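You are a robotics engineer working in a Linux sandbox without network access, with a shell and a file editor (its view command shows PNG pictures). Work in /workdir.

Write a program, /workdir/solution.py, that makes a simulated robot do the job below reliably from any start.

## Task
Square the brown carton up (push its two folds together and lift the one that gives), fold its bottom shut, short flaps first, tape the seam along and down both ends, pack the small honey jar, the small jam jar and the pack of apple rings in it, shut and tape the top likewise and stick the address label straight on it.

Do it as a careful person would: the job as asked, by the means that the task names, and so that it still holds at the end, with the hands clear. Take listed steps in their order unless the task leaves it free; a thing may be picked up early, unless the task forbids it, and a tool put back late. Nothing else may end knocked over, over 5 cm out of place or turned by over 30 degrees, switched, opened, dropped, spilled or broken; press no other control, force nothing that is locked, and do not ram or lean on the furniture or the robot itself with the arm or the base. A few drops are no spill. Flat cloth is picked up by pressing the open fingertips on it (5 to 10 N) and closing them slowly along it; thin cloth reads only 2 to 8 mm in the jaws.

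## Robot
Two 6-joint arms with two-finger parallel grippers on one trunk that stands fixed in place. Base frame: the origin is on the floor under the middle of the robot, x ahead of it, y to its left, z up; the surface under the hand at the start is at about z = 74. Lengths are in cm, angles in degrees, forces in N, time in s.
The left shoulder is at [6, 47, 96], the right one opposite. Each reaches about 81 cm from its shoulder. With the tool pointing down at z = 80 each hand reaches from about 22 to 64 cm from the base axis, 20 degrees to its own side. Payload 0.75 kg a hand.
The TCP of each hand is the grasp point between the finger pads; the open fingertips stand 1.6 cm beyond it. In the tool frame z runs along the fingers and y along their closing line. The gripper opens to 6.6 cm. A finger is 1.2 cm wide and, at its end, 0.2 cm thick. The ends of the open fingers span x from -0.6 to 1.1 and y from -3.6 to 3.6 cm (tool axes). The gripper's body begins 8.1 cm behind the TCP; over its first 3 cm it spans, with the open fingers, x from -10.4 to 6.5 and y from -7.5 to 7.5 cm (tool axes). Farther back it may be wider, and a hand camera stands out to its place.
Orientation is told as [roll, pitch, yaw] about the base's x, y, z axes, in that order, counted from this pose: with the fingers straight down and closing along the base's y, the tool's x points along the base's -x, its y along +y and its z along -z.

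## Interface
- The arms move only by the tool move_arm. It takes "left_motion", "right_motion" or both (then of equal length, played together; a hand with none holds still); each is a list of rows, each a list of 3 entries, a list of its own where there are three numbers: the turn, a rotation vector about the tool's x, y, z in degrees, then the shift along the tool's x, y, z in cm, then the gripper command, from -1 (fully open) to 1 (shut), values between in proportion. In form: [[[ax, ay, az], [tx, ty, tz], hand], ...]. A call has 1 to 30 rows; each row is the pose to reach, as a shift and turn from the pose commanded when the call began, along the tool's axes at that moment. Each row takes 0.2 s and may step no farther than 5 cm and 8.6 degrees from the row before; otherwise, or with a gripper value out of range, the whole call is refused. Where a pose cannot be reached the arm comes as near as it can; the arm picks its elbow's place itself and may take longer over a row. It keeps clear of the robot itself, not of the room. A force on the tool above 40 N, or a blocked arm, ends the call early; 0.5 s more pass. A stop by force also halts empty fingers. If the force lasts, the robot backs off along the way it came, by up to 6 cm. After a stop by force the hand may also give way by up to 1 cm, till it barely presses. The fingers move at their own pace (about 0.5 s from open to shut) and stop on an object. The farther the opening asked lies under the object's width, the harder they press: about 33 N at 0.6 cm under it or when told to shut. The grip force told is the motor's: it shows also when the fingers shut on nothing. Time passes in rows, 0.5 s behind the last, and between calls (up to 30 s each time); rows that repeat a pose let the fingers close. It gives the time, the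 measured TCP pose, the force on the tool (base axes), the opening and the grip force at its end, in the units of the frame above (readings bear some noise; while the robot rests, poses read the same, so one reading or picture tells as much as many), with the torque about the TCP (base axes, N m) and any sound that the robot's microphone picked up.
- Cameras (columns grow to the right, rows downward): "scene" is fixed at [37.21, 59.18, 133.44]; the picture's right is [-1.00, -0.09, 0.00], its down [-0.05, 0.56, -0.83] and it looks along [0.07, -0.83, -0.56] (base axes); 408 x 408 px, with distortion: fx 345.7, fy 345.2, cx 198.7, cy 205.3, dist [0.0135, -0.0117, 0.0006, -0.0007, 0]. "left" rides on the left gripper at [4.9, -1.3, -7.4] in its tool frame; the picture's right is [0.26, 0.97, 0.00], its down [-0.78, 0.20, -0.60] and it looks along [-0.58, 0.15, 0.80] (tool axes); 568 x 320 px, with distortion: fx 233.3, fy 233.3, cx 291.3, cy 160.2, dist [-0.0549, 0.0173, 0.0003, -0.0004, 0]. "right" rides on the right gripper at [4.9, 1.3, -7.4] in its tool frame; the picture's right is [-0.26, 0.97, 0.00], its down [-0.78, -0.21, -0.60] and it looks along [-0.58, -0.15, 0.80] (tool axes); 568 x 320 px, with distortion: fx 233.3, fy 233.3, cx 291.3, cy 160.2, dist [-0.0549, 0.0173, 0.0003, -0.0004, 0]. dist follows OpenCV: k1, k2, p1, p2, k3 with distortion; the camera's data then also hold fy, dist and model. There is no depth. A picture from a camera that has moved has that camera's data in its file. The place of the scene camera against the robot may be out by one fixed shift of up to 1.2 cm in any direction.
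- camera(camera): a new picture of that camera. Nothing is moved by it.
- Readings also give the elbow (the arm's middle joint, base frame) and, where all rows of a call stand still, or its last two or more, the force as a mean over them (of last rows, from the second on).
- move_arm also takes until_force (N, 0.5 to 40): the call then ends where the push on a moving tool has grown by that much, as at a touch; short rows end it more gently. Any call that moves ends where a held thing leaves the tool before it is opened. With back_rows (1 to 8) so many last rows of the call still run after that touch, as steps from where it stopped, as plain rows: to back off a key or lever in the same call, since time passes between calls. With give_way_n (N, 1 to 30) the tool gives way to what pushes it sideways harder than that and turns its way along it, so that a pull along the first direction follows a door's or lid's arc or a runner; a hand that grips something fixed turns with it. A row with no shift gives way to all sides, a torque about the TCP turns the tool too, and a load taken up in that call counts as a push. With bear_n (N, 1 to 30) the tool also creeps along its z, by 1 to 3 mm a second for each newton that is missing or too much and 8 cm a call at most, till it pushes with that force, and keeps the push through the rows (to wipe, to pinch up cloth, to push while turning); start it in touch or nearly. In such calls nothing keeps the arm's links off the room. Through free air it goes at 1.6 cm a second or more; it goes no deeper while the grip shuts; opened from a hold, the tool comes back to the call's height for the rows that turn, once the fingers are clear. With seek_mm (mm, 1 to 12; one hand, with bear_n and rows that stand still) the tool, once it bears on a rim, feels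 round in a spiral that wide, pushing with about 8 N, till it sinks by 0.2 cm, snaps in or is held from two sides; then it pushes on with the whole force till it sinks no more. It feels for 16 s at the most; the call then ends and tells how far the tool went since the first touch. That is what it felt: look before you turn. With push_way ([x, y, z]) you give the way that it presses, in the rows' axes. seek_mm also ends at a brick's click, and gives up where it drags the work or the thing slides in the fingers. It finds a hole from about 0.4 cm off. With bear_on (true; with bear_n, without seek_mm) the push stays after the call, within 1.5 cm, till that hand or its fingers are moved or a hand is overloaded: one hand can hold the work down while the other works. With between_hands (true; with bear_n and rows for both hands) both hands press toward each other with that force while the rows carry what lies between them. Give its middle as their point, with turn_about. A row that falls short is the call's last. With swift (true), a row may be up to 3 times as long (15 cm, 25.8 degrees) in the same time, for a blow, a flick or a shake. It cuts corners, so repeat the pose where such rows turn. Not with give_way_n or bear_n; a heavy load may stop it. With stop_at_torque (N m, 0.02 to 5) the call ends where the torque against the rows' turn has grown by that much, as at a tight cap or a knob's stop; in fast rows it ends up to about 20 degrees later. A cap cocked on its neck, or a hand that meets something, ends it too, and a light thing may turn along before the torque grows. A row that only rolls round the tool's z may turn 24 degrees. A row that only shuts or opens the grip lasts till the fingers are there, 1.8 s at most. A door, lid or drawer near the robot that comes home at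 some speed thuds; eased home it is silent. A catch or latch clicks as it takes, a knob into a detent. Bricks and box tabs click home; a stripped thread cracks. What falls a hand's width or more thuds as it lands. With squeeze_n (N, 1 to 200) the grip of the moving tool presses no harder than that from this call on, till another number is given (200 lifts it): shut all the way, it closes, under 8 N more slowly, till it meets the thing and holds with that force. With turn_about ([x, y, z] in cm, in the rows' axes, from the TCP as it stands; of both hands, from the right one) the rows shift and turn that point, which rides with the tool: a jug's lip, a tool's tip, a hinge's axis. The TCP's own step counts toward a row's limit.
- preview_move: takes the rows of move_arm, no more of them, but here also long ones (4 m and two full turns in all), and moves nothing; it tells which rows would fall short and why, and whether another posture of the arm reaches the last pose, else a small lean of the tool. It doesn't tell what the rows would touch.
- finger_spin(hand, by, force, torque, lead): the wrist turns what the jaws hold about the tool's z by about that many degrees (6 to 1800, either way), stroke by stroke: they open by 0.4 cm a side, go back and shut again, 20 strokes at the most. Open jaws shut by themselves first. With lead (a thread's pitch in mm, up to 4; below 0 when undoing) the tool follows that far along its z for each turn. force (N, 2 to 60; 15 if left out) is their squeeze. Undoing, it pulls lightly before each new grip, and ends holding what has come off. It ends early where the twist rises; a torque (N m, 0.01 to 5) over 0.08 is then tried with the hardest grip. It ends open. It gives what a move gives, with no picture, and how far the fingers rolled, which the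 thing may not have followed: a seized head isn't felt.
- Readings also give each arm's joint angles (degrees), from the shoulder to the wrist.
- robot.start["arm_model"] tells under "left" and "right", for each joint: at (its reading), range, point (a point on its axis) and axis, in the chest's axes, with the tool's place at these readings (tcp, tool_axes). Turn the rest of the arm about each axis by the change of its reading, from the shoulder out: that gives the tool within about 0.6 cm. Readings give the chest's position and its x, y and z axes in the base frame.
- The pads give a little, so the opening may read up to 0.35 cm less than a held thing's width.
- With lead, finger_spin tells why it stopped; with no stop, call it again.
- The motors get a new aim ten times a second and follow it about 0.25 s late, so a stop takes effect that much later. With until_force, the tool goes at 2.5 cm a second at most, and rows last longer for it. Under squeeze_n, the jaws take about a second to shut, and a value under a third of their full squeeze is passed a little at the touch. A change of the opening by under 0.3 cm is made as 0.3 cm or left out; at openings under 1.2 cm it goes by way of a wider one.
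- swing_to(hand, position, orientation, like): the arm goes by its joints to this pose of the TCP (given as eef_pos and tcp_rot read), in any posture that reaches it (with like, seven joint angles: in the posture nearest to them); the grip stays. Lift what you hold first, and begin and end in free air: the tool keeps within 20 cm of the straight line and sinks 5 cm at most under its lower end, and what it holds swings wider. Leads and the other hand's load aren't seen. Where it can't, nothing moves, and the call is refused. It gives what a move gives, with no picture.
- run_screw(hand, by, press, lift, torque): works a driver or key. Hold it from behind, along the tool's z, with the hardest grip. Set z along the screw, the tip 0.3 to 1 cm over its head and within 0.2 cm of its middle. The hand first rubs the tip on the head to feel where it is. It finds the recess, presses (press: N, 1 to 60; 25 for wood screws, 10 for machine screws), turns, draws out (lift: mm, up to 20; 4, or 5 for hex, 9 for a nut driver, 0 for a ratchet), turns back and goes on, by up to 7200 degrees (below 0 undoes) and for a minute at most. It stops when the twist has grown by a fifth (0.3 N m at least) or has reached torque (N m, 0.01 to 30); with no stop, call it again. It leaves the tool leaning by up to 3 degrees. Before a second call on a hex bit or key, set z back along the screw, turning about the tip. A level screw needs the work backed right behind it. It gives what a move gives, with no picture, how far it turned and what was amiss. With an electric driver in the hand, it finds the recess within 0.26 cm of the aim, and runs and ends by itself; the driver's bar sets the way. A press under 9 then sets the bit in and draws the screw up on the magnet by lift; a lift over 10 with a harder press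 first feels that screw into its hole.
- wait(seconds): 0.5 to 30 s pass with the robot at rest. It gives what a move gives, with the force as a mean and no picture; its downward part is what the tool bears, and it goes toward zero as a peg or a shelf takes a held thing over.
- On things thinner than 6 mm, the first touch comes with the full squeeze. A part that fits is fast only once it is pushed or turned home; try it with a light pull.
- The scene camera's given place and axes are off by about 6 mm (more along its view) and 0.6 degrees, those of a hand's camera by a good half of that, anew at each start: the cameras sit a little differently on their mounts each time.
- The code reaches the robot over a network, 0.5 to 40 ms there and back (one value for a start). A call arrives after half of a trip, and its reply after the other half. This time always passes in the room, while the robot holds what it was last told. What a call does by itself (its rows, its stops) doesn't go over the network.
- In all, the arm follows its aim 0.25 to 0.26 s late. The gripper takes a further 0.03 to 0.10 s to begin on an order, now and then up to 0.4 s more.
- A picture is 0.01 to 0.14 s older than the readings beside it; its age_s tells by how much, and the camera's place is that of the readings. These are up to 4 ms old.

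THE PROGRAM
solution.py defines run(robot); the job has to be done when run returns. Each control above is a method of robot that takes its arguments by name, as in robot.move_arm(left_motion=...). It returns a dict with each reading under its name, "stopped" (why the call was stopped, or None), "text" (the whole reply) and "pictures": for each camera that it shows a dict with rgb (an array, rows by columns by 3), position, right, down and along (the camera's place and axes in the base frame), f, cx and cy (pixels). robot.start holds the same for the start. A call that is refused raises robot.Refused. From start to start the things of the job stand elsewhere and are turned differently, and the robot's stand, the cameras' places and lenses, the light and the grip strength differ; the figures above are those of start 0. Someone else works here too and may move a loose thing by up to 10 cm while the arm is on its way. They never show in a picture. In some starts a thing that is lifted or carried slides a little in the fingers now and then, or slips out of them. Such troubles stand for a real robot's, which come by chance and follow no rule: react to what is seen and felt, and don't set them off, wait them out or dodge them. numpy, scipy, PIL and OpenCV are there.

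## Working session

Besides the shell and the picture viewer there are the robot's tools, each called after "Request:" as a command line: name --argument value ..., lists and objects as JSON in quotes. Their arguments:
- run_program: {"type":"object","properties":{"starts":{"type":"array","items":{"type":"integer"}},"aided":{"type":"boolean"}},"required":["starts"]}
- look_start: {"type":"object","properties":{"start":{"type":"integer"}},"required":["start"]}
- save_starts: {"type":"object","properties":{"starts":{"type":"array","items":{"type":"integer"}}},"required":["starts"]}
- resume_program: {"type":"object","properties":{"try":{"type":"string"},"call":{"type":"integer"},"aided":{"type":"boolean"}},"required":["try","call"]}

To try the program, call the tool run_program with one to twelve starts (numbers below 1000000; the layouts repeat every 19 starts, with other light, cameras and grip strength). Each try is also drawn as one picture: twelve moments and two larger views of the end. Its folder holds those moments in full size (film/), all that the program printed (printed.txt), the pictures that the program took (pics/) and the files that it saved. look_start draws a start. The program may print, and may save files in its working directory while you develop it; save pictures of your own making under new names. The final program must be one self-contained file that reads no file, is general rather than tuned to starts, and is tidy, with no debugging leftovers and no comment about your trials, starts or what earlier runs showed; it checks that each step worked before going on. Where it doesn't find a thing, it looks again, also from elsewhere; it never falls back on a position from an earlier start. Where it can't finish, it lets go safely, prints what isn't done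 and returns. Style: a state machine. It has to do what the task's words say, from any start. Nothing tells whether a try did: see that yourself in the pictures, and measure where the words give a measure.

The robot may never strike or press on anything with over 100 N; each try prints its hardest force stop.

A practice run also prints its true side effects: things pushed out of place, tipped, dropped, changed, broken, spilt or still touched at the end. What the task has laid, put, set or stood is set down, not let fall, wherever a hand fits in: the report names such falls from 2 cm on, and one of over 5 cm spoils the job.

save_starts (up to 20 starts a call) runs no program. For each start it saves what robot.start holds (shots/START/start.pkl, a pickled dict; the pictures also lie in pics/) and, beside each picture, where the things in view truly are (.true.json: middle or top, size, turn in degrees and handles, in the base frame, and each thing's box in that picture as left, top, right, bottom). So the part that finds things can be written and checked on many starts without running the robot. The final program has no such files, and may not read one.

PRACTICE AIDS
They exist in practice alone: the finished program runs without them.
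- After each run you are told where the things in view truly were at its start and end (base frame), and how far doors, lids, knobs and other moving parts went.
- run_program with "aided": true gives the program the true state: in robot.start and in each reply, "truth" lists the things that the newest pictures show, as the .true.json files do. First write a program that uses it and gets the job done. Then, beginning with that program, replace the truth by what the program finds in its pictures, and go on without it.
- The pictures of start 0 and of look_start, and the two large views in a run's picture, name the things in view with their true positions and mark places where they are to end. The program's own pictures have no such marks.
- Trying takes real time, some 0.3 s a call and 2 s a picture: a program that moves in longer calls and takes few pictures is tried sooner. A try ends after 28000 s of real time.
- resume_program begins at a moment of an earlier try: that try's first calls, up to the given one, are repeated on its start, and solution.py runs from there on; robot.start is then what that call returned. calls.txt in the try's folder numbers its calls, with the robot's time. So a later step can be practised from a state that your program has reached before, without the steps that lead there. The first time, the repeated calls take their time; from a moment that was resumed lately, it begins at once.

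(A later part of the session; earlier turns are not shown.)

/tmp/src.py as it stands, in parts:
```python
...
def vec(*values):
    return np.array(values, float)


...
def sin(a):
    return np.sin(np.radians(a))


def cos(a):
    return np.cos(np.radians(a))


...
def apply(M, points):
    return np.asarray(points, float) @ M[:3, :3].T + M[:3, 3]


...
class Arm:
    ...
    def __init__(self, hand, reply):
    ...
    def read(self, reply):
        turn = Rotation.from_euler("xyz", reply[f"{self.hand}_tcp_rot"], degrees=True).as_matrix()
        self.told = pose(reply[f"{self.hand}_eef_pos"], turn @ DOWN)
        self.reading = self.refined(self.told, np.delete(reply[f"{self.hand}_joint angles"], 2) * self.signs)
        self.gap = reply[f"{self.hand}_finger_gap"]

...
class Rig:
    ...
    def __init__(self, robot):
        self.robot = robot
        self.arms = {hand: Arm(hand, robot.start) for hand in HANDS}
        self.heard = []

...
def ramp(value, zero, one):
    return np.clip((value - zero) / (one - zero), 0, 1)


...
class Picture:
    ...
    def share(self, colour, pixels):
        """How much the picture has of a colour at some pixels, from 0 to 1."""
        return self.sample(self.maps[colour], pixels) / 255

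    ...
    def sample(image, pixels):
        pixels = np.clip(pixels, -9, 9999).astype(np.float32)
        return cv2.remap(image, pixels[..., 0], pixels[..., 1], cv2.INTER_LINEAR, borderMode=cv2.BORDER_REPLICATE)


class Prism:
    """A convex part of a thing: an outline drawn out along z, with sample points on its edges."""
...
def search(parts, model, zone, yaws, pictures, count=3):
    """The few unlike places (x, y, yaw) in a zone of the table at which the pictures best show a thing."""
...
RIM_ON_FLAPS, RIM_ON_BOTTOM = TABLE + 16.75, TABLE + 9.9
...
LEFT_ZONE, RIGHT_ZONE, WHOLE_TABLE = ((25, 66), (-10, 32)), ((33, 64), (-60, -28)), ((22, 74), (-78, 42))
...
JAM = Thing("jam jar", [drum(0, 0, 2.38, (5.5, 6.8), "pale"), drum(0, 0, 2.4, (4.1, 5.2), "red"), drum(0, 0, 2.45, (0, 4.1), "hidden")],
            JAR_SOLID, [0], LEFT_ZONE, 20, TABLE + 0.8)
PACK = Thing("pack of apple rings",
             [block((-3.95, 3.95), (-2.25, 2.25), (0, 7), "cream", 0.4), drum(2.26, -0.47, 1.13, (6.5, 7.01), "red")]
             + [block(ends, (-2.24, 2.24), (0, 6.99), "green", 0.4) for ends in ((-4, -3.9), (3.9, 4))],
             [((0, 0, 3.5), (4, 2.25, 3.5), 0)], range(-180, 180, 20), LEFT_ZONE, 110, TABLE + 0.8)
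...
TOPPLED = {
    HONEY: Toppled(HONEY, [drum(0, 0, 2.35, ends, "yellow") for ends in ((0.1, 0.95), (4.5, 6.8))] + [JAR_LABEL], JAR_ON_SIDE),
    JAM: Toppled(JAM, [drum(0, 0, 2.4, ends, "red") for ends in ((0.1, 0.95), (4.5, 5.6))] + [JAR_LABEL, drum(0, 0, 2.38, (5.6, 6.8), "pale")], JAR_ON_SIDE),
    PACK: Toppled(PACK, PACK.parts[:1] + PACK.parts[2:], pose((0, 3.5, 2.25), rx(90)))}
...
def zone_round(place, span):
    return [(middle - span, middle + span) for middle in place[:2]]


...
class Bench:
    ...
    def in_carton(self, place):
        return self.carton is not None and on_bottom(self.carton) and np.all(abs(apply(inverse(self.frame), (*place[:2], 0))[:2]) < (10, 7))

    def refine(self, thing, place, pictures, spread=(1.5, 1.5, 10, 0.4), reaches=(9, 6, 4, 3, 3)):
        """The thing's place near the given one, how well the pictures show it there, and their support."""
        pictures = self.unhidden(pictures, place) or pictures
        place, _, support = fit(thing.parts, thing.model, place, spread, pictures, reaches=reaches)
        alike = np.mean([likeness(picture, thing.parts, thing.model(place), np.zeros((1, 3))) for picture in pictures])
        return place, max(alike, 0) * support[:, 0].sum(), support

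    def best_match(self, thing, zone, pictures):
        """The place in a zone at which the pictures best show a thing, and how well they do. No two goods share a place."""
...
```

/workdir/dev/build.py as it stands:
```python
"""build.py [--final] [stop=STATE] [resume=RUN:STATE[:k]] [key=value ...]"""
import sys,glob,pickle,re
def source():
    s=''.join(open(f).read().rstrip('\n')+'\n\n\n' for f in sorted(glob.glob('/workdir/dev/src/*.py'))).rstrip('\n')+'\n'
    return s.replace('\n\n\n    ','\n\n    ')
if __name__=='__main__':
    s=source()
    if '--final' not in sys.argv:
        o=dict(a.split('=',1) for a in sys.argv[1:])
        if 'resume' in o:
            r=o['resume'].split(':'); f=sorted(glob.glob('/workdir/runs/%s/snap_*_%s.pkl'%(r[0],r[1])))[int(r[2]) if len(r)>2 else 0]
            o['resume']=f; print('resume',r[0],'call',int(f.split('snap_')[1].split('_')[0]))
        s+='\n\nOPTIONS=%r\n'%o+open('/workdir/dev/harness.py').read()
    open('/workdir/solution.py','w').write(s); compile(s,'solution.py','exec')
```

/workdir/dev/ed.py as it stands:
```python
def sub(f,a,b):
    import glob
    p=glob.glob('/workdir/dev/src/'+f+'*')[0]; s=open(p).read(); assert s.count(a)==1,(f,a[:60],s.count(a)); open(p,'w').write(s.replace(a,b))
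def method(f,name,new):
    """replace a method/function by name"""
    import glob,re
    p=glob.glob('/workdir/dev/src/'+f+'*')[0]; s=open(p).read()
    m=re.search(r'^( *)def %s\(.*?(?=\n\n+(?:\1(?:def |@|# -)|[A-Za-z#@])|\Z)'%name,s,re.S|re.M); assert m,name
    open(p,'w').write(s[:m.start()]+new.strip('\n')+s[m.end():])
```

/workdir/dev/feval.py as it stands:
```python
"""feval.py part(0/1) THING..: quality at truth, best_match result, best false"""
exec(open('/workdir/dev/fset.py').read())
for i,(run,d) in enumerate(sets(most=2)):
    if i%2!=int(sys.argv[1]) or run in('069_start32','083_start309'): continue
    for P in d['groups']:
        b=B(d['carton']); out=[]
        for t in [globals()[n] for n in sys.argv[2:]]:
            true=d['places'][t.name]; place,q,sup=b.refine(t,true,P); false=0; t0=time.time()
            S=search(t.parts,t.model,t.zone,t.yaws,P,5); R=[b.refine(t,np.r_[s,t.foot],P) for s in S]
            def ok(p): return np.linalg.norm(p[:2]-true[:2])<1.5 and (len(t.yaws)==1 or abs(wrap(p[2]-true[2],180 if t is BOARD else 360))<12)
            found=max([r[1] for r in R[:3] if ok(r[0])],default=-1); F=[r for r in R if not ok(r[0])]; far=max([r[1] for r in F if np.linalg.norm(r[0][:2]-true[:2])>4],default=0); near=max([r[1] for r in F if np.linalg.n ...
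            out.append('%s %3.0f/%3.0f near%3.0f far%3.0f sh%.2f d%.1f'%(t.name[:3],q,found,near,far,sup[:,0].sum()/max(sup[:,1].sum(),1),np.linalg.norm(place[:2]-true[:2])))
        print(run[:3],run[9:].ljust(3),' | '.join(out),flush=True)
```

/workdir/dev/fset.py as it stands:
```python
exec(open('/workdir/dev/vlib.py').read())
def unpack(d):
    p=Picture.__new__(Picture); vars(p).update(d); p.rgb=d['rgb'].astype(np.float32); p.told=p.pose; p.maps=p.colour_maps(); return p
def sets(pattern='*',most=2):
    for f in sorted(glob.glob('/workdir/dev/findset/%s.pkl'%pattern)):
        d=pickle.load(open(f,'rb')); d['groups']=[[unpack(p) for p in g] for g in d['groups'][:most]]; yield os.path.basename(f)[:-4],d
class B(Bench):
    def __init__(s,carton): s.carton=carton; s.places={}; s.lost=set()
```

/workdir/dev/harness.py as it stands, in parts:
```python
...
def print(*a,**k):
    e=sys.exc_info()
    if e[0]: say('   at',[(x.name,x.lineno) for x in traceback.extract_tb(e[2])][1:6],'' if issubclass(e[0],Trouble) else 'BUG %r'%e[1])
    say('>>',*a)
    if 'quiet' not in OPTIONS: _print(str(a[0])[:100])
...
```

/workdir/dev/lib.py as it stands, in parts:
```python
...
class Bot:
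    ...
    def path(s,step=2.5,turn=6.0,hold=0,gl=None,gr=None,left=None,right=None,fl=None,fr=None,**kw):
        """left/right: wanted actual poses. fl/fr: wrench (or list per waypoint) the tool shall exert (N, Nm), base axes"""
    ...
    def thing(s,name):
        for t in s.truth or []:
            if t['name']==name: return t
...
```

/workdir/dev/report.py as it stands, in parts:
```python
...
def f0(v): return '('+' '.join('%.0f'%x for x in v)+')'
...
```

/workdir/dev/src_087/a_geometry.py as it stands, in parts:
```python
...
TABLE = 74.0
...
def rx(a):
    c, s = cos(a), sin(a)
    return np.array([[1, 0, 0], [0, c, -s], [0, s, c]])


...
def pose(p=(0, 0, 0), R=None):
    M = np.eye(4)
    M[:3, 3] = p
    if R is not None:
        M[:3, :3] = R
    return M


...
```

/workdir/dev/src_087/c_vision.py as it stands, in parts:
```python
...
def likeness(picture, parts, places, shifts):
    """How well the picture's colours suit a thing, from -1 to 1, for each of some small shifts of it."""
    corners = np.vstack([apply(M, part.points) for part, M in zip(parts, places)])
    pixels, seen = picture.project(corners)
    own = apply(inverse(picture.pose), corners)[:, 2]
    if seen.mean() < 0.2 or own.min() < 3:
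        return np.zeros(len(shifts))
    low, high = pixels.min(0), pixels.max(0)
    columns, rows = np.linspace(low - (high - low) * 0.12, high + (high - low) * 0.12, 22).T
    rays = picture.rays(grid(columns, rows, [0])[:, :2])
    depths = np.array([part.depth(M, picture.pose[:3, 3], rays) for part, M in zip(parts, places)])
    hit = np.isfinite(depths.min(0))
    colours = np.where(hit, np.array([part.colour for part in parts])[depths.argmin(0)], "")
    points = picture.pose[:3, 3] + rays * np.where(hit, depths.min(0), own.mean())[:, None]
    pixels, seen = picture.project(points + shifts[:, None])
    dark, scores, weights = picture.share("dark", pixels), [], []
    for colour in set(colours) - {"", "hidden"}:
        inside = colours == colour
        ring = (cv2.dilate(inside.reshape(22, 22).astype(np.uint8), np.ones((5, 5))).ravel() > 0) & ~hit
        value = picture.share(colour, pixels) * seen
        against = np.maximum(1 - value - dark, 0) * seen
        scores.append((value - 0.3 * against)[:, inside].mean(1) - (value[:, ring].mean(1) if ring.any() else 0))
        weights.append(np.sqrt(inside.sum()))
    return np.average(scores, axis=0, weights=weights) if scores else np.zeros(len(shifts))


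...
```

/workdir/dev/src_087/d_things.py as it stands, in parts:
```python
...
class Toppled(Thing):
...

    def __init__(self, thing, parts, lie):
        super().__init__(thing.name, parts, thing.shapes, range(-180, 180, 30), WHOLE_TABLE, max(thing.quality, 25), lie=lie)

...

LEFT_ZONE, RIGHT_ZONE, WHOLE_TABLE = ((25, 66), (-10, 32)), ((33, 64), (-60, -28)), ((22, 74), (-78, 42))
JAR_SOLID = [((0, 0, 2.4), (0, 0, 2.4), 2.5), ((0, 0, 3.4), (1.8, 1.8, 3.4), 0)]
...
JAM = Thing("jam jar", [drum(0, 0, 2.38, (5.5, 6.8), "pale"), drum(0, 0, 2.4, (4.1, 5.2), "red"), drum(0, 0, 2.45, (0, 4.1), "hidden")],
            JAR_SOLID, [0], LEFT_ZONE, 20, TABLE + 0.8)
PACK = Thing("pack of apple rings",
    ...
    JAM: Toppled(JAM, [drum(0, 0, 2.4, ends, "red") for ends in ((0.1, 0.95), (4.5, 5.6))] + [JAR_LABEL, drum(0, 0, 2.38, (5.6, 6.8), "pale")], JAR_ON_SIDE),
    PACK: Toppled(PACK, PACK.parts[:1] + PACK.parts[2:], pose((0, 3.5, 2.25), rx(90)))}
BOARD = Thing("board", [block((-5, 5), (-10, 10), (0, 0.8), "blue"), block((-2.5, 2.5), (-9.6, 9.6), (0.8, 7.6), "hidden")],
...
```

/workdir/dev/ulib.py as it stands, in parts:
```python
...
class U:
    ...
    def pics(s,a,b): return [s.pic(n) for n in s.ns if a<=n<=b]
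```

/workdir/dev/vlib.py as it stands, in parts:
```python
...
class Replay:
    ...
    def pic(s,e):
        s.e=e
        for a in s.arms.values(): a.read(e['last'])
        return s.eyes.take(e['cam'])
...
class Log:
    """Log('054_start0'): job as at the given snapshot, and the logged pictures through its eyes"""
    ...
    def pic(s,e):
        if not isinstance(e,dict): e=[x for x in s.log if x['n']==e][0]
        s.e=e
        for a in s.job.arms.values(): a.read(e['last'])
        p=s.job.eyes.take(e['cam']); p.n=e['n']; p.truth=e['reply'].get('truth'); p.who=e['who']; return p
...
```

```bash
cd /workdir; cat > /tmp/j2.py <<'E'
exec(open('/workdir/dev/ulib.py').read())
u=U('087_start429'); job=u.job
job.carton=job.before=vec(40,-16.4,-49,RIM_ON_BOTTOM,90,0,0,0,0)
true=vec(32.7,9.6,0,74)
for a,b in ((713,736),(776,803),(844,869),(910,937),(977,1003),(1043,1065),(1107,1129),(1168,1194)):
    P=u.pics(a,b); t0=time.time()
    zone=[np.clip(e,*l) for e,l in zip(zone_round(true,32),WHOLE_TABLE)]
    out=[]
    for parts in (JAM.parts,[JAM.parts[1],Prism([(2.38*cos(a),2.38*sin(a)) for a in range(0,360,12)],5.5,6.8,'hidden'),JAM.parts[2]]):
        S=search(parts,JAM.model,zone,[0],P,12); R=[job.refine(JAM,np.r_[s,74],P) for s in S]
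        ok=[np.linalg.norm(r[0][:2]-true[:2])<1 for r in R]
        out.append(str([i for i,o in enumerate(ok) if o])+' true %s'%[(round(r[1]),int(r[2][:,0].sum()),round(r[2][:,0].sum()/r[2][:,1].sum(),2)) for r,o in zip(R,ok) if o][:1]+' false %s'%sorted([(round(float(r[2][:,0].sum()/max(r[2][:,1].sum(),1)),2),int(r[2][:,0].sum())) for r,o in zip(R,ok) if not o])[-2:])
    print(a,*out,round(time.time()-t0))
E
python3 /tmp/j2.py | sed 's/np.float64//g'
```

```text
713 [6] true [(13, 290, (0.92))] false [(0.44, 132), (0.8, 90)] [10] true [(13, 290, (0.92))] false [(0.78, 98), (0.84, 37)] 3
776 [1] true [(13, 293, (0.88))] false [(0.7, 137), (0.83, 145)] [0] true [(13, 293, (0.88))] false [(1.0, 1), (10.0, 10)] 3
844 [4] true [(18, 286, (0.89))] false [(0.7, 159), (0.86, 131)] [] true [] false [(0.66, 95), (0.73, 130)] 3
910 [9] true [(12, 267, (0.92))] false [(0.49, 83), (0.83, 147)] [] true [] false [(0.43, 23), (0.45, 25)] 2
977 [5] true [(18, 295, (0.91))] false [(0.67, 159), (0.82, 137)] [9] true [(18, 295, (0.91))] false [(0.55, 31), (0.82, 119)] 3
1043 [6] true [(17, 269, (0.91))] false [(0.82, 141), (0.99, 170)] [2] true [(17, 269, (0.91))] false [(0.71, 34), (0.73, 78)] 3
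1107 [1] true [(24, 308, (0.96))] false [(0.47, 173), (0.61, 22)] [] true [] false [(1.0, 9), (3.0, 6)] 3
1168 [] true [] false [(0.69, 129), (0.8, 123)] [] true [] false [(0.71, 55), (0.74, 105)] 3
```

```bash
cd /workdir; python3 - <<'E'
exec(open('/workdir/dev/ed.py').read())
sub('c',"""        value = picture.share(colour, pixels) * seen
""","""        value = picture.share(colour, pixels) * seen
        if colour == "pale":  # so is the table, but in another shade
            light = np.log(picture.sample(picture.rgb, pixels) + 5)
            value *= ramp(np.linalg.norm(light - np.median(light[:, inside], axis=1, keepdims=True), axis=2), 0.25, 0.08)
""")
E
cat > /tmp/j2.py <<'E'
exec(open('/workdir/dev/ulib.py').read())
u=U('087_start429'); job=u.job
job.carton=job.before=vec(40,-16.4,-49,RIM_ON_BOTTOM,90,0,0,0,0)
true=vec(32.7,9.6,0,74)
for a,b in ((713,736),(776,803),(844,869),(910,937),(977,1003),(1043,1065),(1107,1129),(1168,1194),(737,753),(804,820),(870,884),(938,953),(1004,1019),(1066,1081)):
    P=u.pics(a,b); t0=time.time()
    zone=[np.clip(e,*l) for e,l in zip(zone_round(true,32 if len(P)>5 else 15),WHOLE_TABLE)]
    S=search(JAM.parts,JAM.model,zone,[0],P,8); t1=time.time(); R=[job.refine(JAM,np.r_[s,JAM.foot],P) for s in S]
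    ok=[np.linalg.norm(r[0][:2]-true[:2])<1 for r in R]
    print(a,[i for i,o in enumerate(ok) if o],'true',[(round(r[1]),int(r[2][:,0].sum()),r[0][3].round(1)) for r,o in zip(R,ok) if o][:1],'false',sorted([(round(r[1]),f0(r[0][:2])) for r,o in zip(R,ok) if not o])[-2:],round(t1-t0,1))
E
python3 /tmp/j2.py | sed 's/np.float64//g' & python3 dev/feval.py 0 JAM > /tmp/f0; wait; cat /tmp/f0
```

```text
713 [0] true [(154, 289, (74.1))] false [(5, '(30 15)'), (6, '(23 26)')] 0.6
776 [0] true [(152, 292, (74.0))] false [(6, '(59 22)'), (8, '(29 -2)')] 0.7
844 [0] true [(131, 284, (74.0))] false [(6, '(60 22)'), (7, '(29 37)')] 0.7
910 [0] true [(124, 269, (74.0))] false [(6, '(28 -2)'), (15, '(60 23)')] 0.6
977 [0] true [(135, 297, (74.0))] false [(3, '(37 9)'), (18, '(59 23)')] 0.6
1043 [0] true [(112, 266, (74.1))] false [(6, '(29 34)'), (9, '(23 36)')] 0.7
1107 [0] true [(164, 308, (74.0))] false [(7, '(29 -3)'), (11, '(29 17)')] 0.7
1168 [0] true [(112, 273, (73.9))] false [(4, '(29 38)'), (10, '(29 20)')] 0.6
737 [0] true [(106, 201, (74.0))] false [(3, '(33 3)'), (6, '(29 16)')] 0.2
804 [0] true [(102, 190, (74.1))] false [(6, '(29 12)'), (7, '(29 -4)')] 0.2
870 [0] true [(124, 205, (74.0))] false [(8, '(29 15)'), (10, '(29 -1)')] 0.2
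938 [0] true [(100, 200, (74.1))] false [(5, '(29 1)'), (6, '(29 13)')] 0.2
1004 [0] true [(112, 194, (74.0))] false [(5, '(23 25)'), (6, '(27 1)')] 0.2
1066 [0] true [(107, 210, (74.1))] false [(3, '(26 2)'), (4, '(31 16)')] 0.2
069 17  jam  84/ 88 near  0 far  5 sh0.96 d0.0
069 20  jam 100/100 near  0 far 13 sh1.06 d0.0
069 22  jam 119/122 near  0 far  7 sh1.04 d0.0
069 28  jam  94/ 93 near  0 far  5 sh0.93 d0.0
069 30  jam  87/ 87 near  0 far  4 sh0.99 d0.0
069 35  jam 122/123 near  0 far 23 sh1.06 d0.0
074 20  jam  97/ 97 near  0 far 15 sh1.10 d0.0
074 24  jam 102/105 near  0 far  3 sh0.97 d0.0
074 27  jam 112/113 near  0 far  9 sh0.93 d0.0
074 29  jam 106/105 near  0 far  5 sh1.21 d0.0
074 33  jam 123/123 near  0 far  7 sh1.00 d0.0
074 37  jam 106/107 near  0 far  3 sh0.91 d0.0
076 200 jam 124/121 near  0 far 14 sh1.10 d0.0
076 202 jam 118/118 near  0 far 12 sh1.13 d0.0
076 204 jam  97/ 98 near  0 far  4 sh1.03 d0.0
076 206 jam  77/ 75 near  0 far 12 sh1.12 d0.0
076 206 jam 100/ 95 near  0 far  9 sh1.19 d0.0
076 208 jam  98/ 98 near  0 far 22 sh1.01 d0.0
076 210 jam  93/ 93 near  0 far  4 sh1.09 d0.0
083 300 jam  78/ 76 near  0 far 16 sh1.06 d0.0
083 302 jam 129/132 near  0 far  6 sh1.00 d0.0
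083 304 jam 117/113 near  0 far 12 sh1.02 d0.0
083 306 jam  67/ 69 near  0 far 10 sh1.07 d0.0
083 308 jam 120/120 near  0 far  5 sh1.04 d0.0
083 310 jam  96/ 96 near  0 far 19 sh1.12 d0.0
083 310 jam  56/ -1 near  0 far 20 sh1.15 d0.0
```

```bash
cd /workdir; python3 dev/feval.py 1 JAM > /tmp/f1 & cat > /tmp/j3.py <<'E'
exec(open('/workdir/dev/vlib.py').read())
for run in sorted(glob.glob('/workdir/runs/085_start*')):
    run=os.path.basename(run); sn=sorted(glob.glob('/workdir/runs/%s/snap_*_find_good.pkl'%run))
    for k in range(min(len(sn),2)):
        lg=Log(run,'find_good',k); job=lg.job
        if JAM.name not in job.astray: continue
        es=[]
        for e in lg.log:
            if e['n']>lg.snap['n']:
                if e['state']!='find_good' or len(es)>=17: break
                if e['kind']=='pic': es.append(e)
        P=[lg.pic(e) for e in es]; tr=[t for p in P for t in p.truth if 'jam' in t['name']]
        true=apply(job.dev_T,tr[-1]['centre']) if tr else None
        print(run,k,'true',true,tr[-1].get('tilt') if tr else '', 'in carton' if tr and job.in_carton(true) else '')
        for G,zone in ((P[:4],zone_round(job.carton,9)),(P[4:12],[np.clip(e,*l) for e,l in zip(zone_round(job.places[JAM.name],32),WHOLE_TABLE)]),(P[12:17],zone_round(true,5) if tr else None)):
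            if G and zone: print('     ',[(f0(r[0]),round(r[1])) for r in (job.best_match(kind,zone,G) for kind in (JAM,TOPPLED[JAM]))],flush=True)
E
python3 /tmp/j3.py; wait; cat /tmp/f1
```

```text
085_start17 0 true [39.09 -9.8  83.9 ] 73 in carton
      [('(42 -5 1 75)', 5), ('(39 -6 -53 74)', 0)]
      [('(34 -33 -1 75)', 6), ('(67 4 4 74)', 0)]
      [('(42 -3 0 75)', 7), ('(45 -6 -138 74)', 4)]
085_start17 1 true [39.09 -9.8  83.9 ] 73 in carton
      [('(45 -5 -2 75)', 6), ('(42 -9 164 74)', 0)]
      [('(64 10 -1 75)', 14), ('(66 3 -146 74)', 0)]
      [('(43 -6 0 75)', 0), ('(41 -5 -36 74)', 0)]
085_start312 0 true [ 48.94 -12.03  76.5 ] 91 
      [('(30 -26 -3 75)', 5), ('(49 -12 25 74)', 22)]
      [('(72 5 -0 75)', 5), ('(49 -12 23 74)', 12)]
      [('(52 -18 0 75)', 7), ('(49 -12 25 74)', 33)]
085_start312 1 true [ 48.94 -12.03  76.5 ] 91 
      [('(47 -10 1 75)', 2), ('(49 -12 24 74)', 25)]
      [('(36 -40 -1 75)', 5), ('(49 -12 25 74)', 64)]
      [('(51 -13 0 75)', 1), ('(52 -11 -158 74)', 11)]
085_start313 0 true [ 40.47 -23.47  77.2 ] 90 in carton
      [('(48 -5 -1 75)', 6), ('(41 -24 -76 74)', 42)]
085_start314 0 true [39.18  6.31 76.5 ] 91 
      [('(29 -25 -1 75)', 7), ('(36 -6 -30 74)', 0)]
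      [('(54 15 -4 75)', 13), ('(39 6 -24 74)', 141)]
      [('(42 3 3 75)', 3), ('(39 6 -23 74)', 117)]
085_start314 1 true [47.78  1.11 76.5 ] 91 
      [('(46 -8 -0 75)', 5), ('(37 -6 -60 74)', 0)]
      [('(56 17 4 75)', 18), ('(48 1 90 74)', 46)]
      [('(43 1 -0 75)', 4), ('(47 6 94 74)', 1)]
069 19  jam 116/115 near  0 far  5 sh0.96 d0.0
069 21  jam  98/ 97 near  0 far  3 sh1.06 d0.0
069 23  jam  82/ 82 near  0 far  5 sh1.03 d0.0
069 29  jam 106/105 near  0 far  6 sh1.25 d0.0
069 6   jam  94/ 94 near  0 far 13 sh1.29 d0.0
074 21  jam 100/ 92 near  0 far  3 sh1.06 d0.0
074 26  jam  98/ 99 near  0 far  6 sh1.00 d0.0
074 28  jam  98/ 96 near  0 far  5 sh1.04 d0.0
074 31  jam 136/136 near  0 far  4 sh1.10 d0.0
074 34  jam 110/110 near  0 far 10 sh1.04 d0.0
074 51  jam 112/114 near  0 far  7 sh0.95 d0.0
076 201 jam  59/ 58 near  0 far 11 sh1.05 d0.0
076 201 jam  27/ 27 near  0 far  2 sh1.05 d0.1
076 203 jam  69/ 66 near  0 far 18 sh1.00 d0.0
076 205 jam  70/ 71 near  0 far 18 sh1.01 d0.0
076 205 jam  67/ 65 near  0 far 17 sh0.93 d0.0
076 207 jam 102/101 near  0 far 12 sh0.97 d0.0
076 209 jam 123/123 near  0 far  4 sh1.04 d0.0
076 211 jam  43/ 42 near  0 far 14 sh1.07 d0.0
083 301 jam  60/ 60 near  0 far 22 sh1.04 d0.0
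083 301 jam  48/ 48 near  0 far 14 sh0.81 d0.0
083 303 jam 104/104 near  0 far 25 sh0.98 d0.0
083 303 jam 104/103 near  0 far 18 sh0.94 d0.0
083 305 jam 106/108 near  0 far  6 sh1.04 d0.0
083 307 jam  93/ 93 near  0 far 20 sh1.04 d0.0
083 307 jam  64/ 64 near  0 far  4 sh0.92 d0.0
083 311 jam 104/103 near  0 far 10 sh0.95 d0.0
```

```bash
cd /workdir; python3 - <<'E'
exec(open('/workdir/dev/ed.py').read())
sub('d',"JAR_SOLID, [0], LEFT_ZONE, 20, TABLE + 0.8)","JAR_SOLID, [0], LEFT_ZONE, 30, TABLE + 0.8)")
sub('d',"""    def __init__(self, thing, parts, lie):
        super().__init__(thing.name, parts, thing.shapes, range(-180, 180, 30), WHOLE_TABLE, max(thing.quality, 25), lie=lie)""",
"""    def __init__(self, thing, parts, lie, quality=25):
        super().__init__(thing.name, parts, thing.shapes, range(-180, 180, 30), WHOLE_TABLE, quality, lie=lie)""")
sub('d',"pose((0, 3.5, 2.25), rx(90)))}","pose((0, 3.5, 2.25), rx(90)), PACK.quality)}")
sub('d',"((22, 74), (-78, 42))","((22, 80), (-78, 42))")
E
cat dev/x_drop.py; python3 -c "
import pickle
L=pickle.load(open('dev/layouts.pkl','rb'))
print([[round(v) for v in L[k]['places']['tape gun'][:3]] for k in range(19)]); print([[round(v) for v in L[k]['places']['label feeder'][:3]] for k in range(19)])"; cat dev/src/a_geometry.py | sed -n '100,148p'
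```

```text
def experiment(job,px):
    s=job; rng=np.random.default_rng(int(px.start['left_eef_pos'][0]*100)); t0=time.time()
    def step(st):
        px.state=st; new=s.step(st); report(job,px,st,new,time.time()-t0); pickle.dump(px.log,open('log.pkl','wb')); return new
    def gun():
        t=px.seen['red tape gun']; return '%s yaw %.0f tilt %.0f'%(f1(apply(job.dev_T,t['centre'])),t['yaw'],t.get('tilt',0))
    ff=type(s).find_fallen
    def g(self,*a):
        k=ff(self,*a); say('   found',FALLEN_GUNS.index(k),f1(s.places[GUN.name]),'true',gun(),'home',f1(s.gun_home[:3])); return k
    type(s).find_fallen=g
    step('survey'); step('take_stock')
    for k in range(3):
        px.state='drop'; F=planar(39,-17,-50,RIM_ON_FLAPS if rng.random()<.5 else RIM_ON_BOTTOM)
        M=s.grip_gun(); ahead=M[:3,0]; top=shifted(M,25*Z+6*ahead); mode=rng.integers(4)
        s.rig.go("right",[shifted(M,13*Z+4*ahead),top],3*Z,step=1)
        if mode:
            s.rig.go("right",about(top[:3,3],np.cross(Z,ahead),-25)@top); s.rig.go("right",hold=6,squeeze_n=200)
            way=s.arms['right'].glide_way(s.arms['right'].goal,F@gun_at(17,8,0)@inverse(gun_in_hand(HANGING)))
            s.rig.glide('right',way[max(1,int(len(way)*mode/3)-1)])
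        say('DROP',mode,f0(s.arms['right'].tool[:3,3]))
        s.rig.go('right',jaws=OPEN,hold=4,squeeze_n=200); s.rig.go('right',jaws=0,hold=4)
        state='recover'; s.visits.clear()
        for i in range(14):
            state=step(state)
            if state not in('recover','assess','fetch_gun','topple_gun','return_gun','take_stock') or state=='assess' and not s.gun_fallen: break
        say('RESULT',k,'OK' if not s.gun_fallen else 'FAIL',gun()); _print(k,'OK' if not s.gun_fallen else 'FAIL')
        if s.gun_fallen or time.time()-t0>1700: break
[[44, -48, 5], [44, -46, 3], [45, -56, 10], [44, -44, 17], [42, -38, 19], [51, -54, 2], [44, -44, 6], [45, -50, 15], [52, -45, 0], [46, -54, -5], [43, -37, 10], [48, -36, 17], [46, -50, 1], [45, -41, 17], [45, -46, 5], [43, -42, 10], [45, -52, 5], [49, -53, 8], [46, -42, -10]]
[[58, 11, -87], [54, 9, -63], [57, -1, -88], [57, 14, -65], [53, 16, -87], [63, 10, -111], [58, 15, -74], [58, 9, -89], [63, 11, -83], [58, 2, -116], [54, 16, -79], [57, 21, -75], [57, 9, -87], [58, 18, -91], [54, 8, -81], [52, 13, -80], [50, 7, -78], [61, 9, -95], [58, 16, -90]]
def backed(M, d):
    """The tool pose M drawn back along its fingers."""
    return shifted(M, -d * M[:3, 2])


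def about(point, axis, angle):
    R = from_rotvec(unit(axis) * angle)
    return pose(point - R @ point, R)


def blend(A, B, s):
    turn = to_rotvec(A[:3, :3].T @ B[:3, :3])
    return pose(A[:3, 3] + (B[:3, 3] - A[:3, 3]) * s, A[:3, :3] @ from_rotvec(turn * s))


def distance(A, B):
    """Length and angle between two poses."""
    trace = np.trace(A[:3, :3].T @ B[:3, :3])
    return np.linalg.norm(A[:3, 3] - B[:3, 3]), np.degrees(np.arccos(np.clip((trace - 1) / 2, -1, 1)))


def aim(z, x):
    """The orientation whose z lies along z and whose x lies nearest to x."""
    z = unit(z)
    x = unit(x - z * np.dot(x, z))
    return np.column_stack([x, np.cross(z, x), z])


def grid(xs, ys, zs):
    return np.array(np.meshgrid(xs, ys, zs), float).reshape(3, -1).T


def best_of(candidates, cost, rooms, enough):
    """The candidate that leaves most room, counted up to enough, for the least cost; and that room.

    rooms(candidate) yields the room that is left in each respect.
    """
    best, best_room, best_value = None, -99.0, -np.inf
    for candidate in sorted(candidates, key=cost):
        room, price = enough, cost(candidate)
        if room - price <= best_value:
            break
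        for value in rooms(candidate):
            room = min(room, value)
            if room - price <= best_value:
                break
        else:
            best, best_room, best_value = candidate, room, room - price
    return best, best_room
```

```bash
cd /workdir && wc -l dev/src/*.py
```

```text
   148 dev/src/a_geometry.py
   338 dev/src/b_robot.py
   323 dev/src/c_vision.py
   136 dev/src/d_things.py
   147 dev/src/e_poses.py
   344 dev/src/f_bench.py
  1001 dev/src/g_job.py
  2437 total
```

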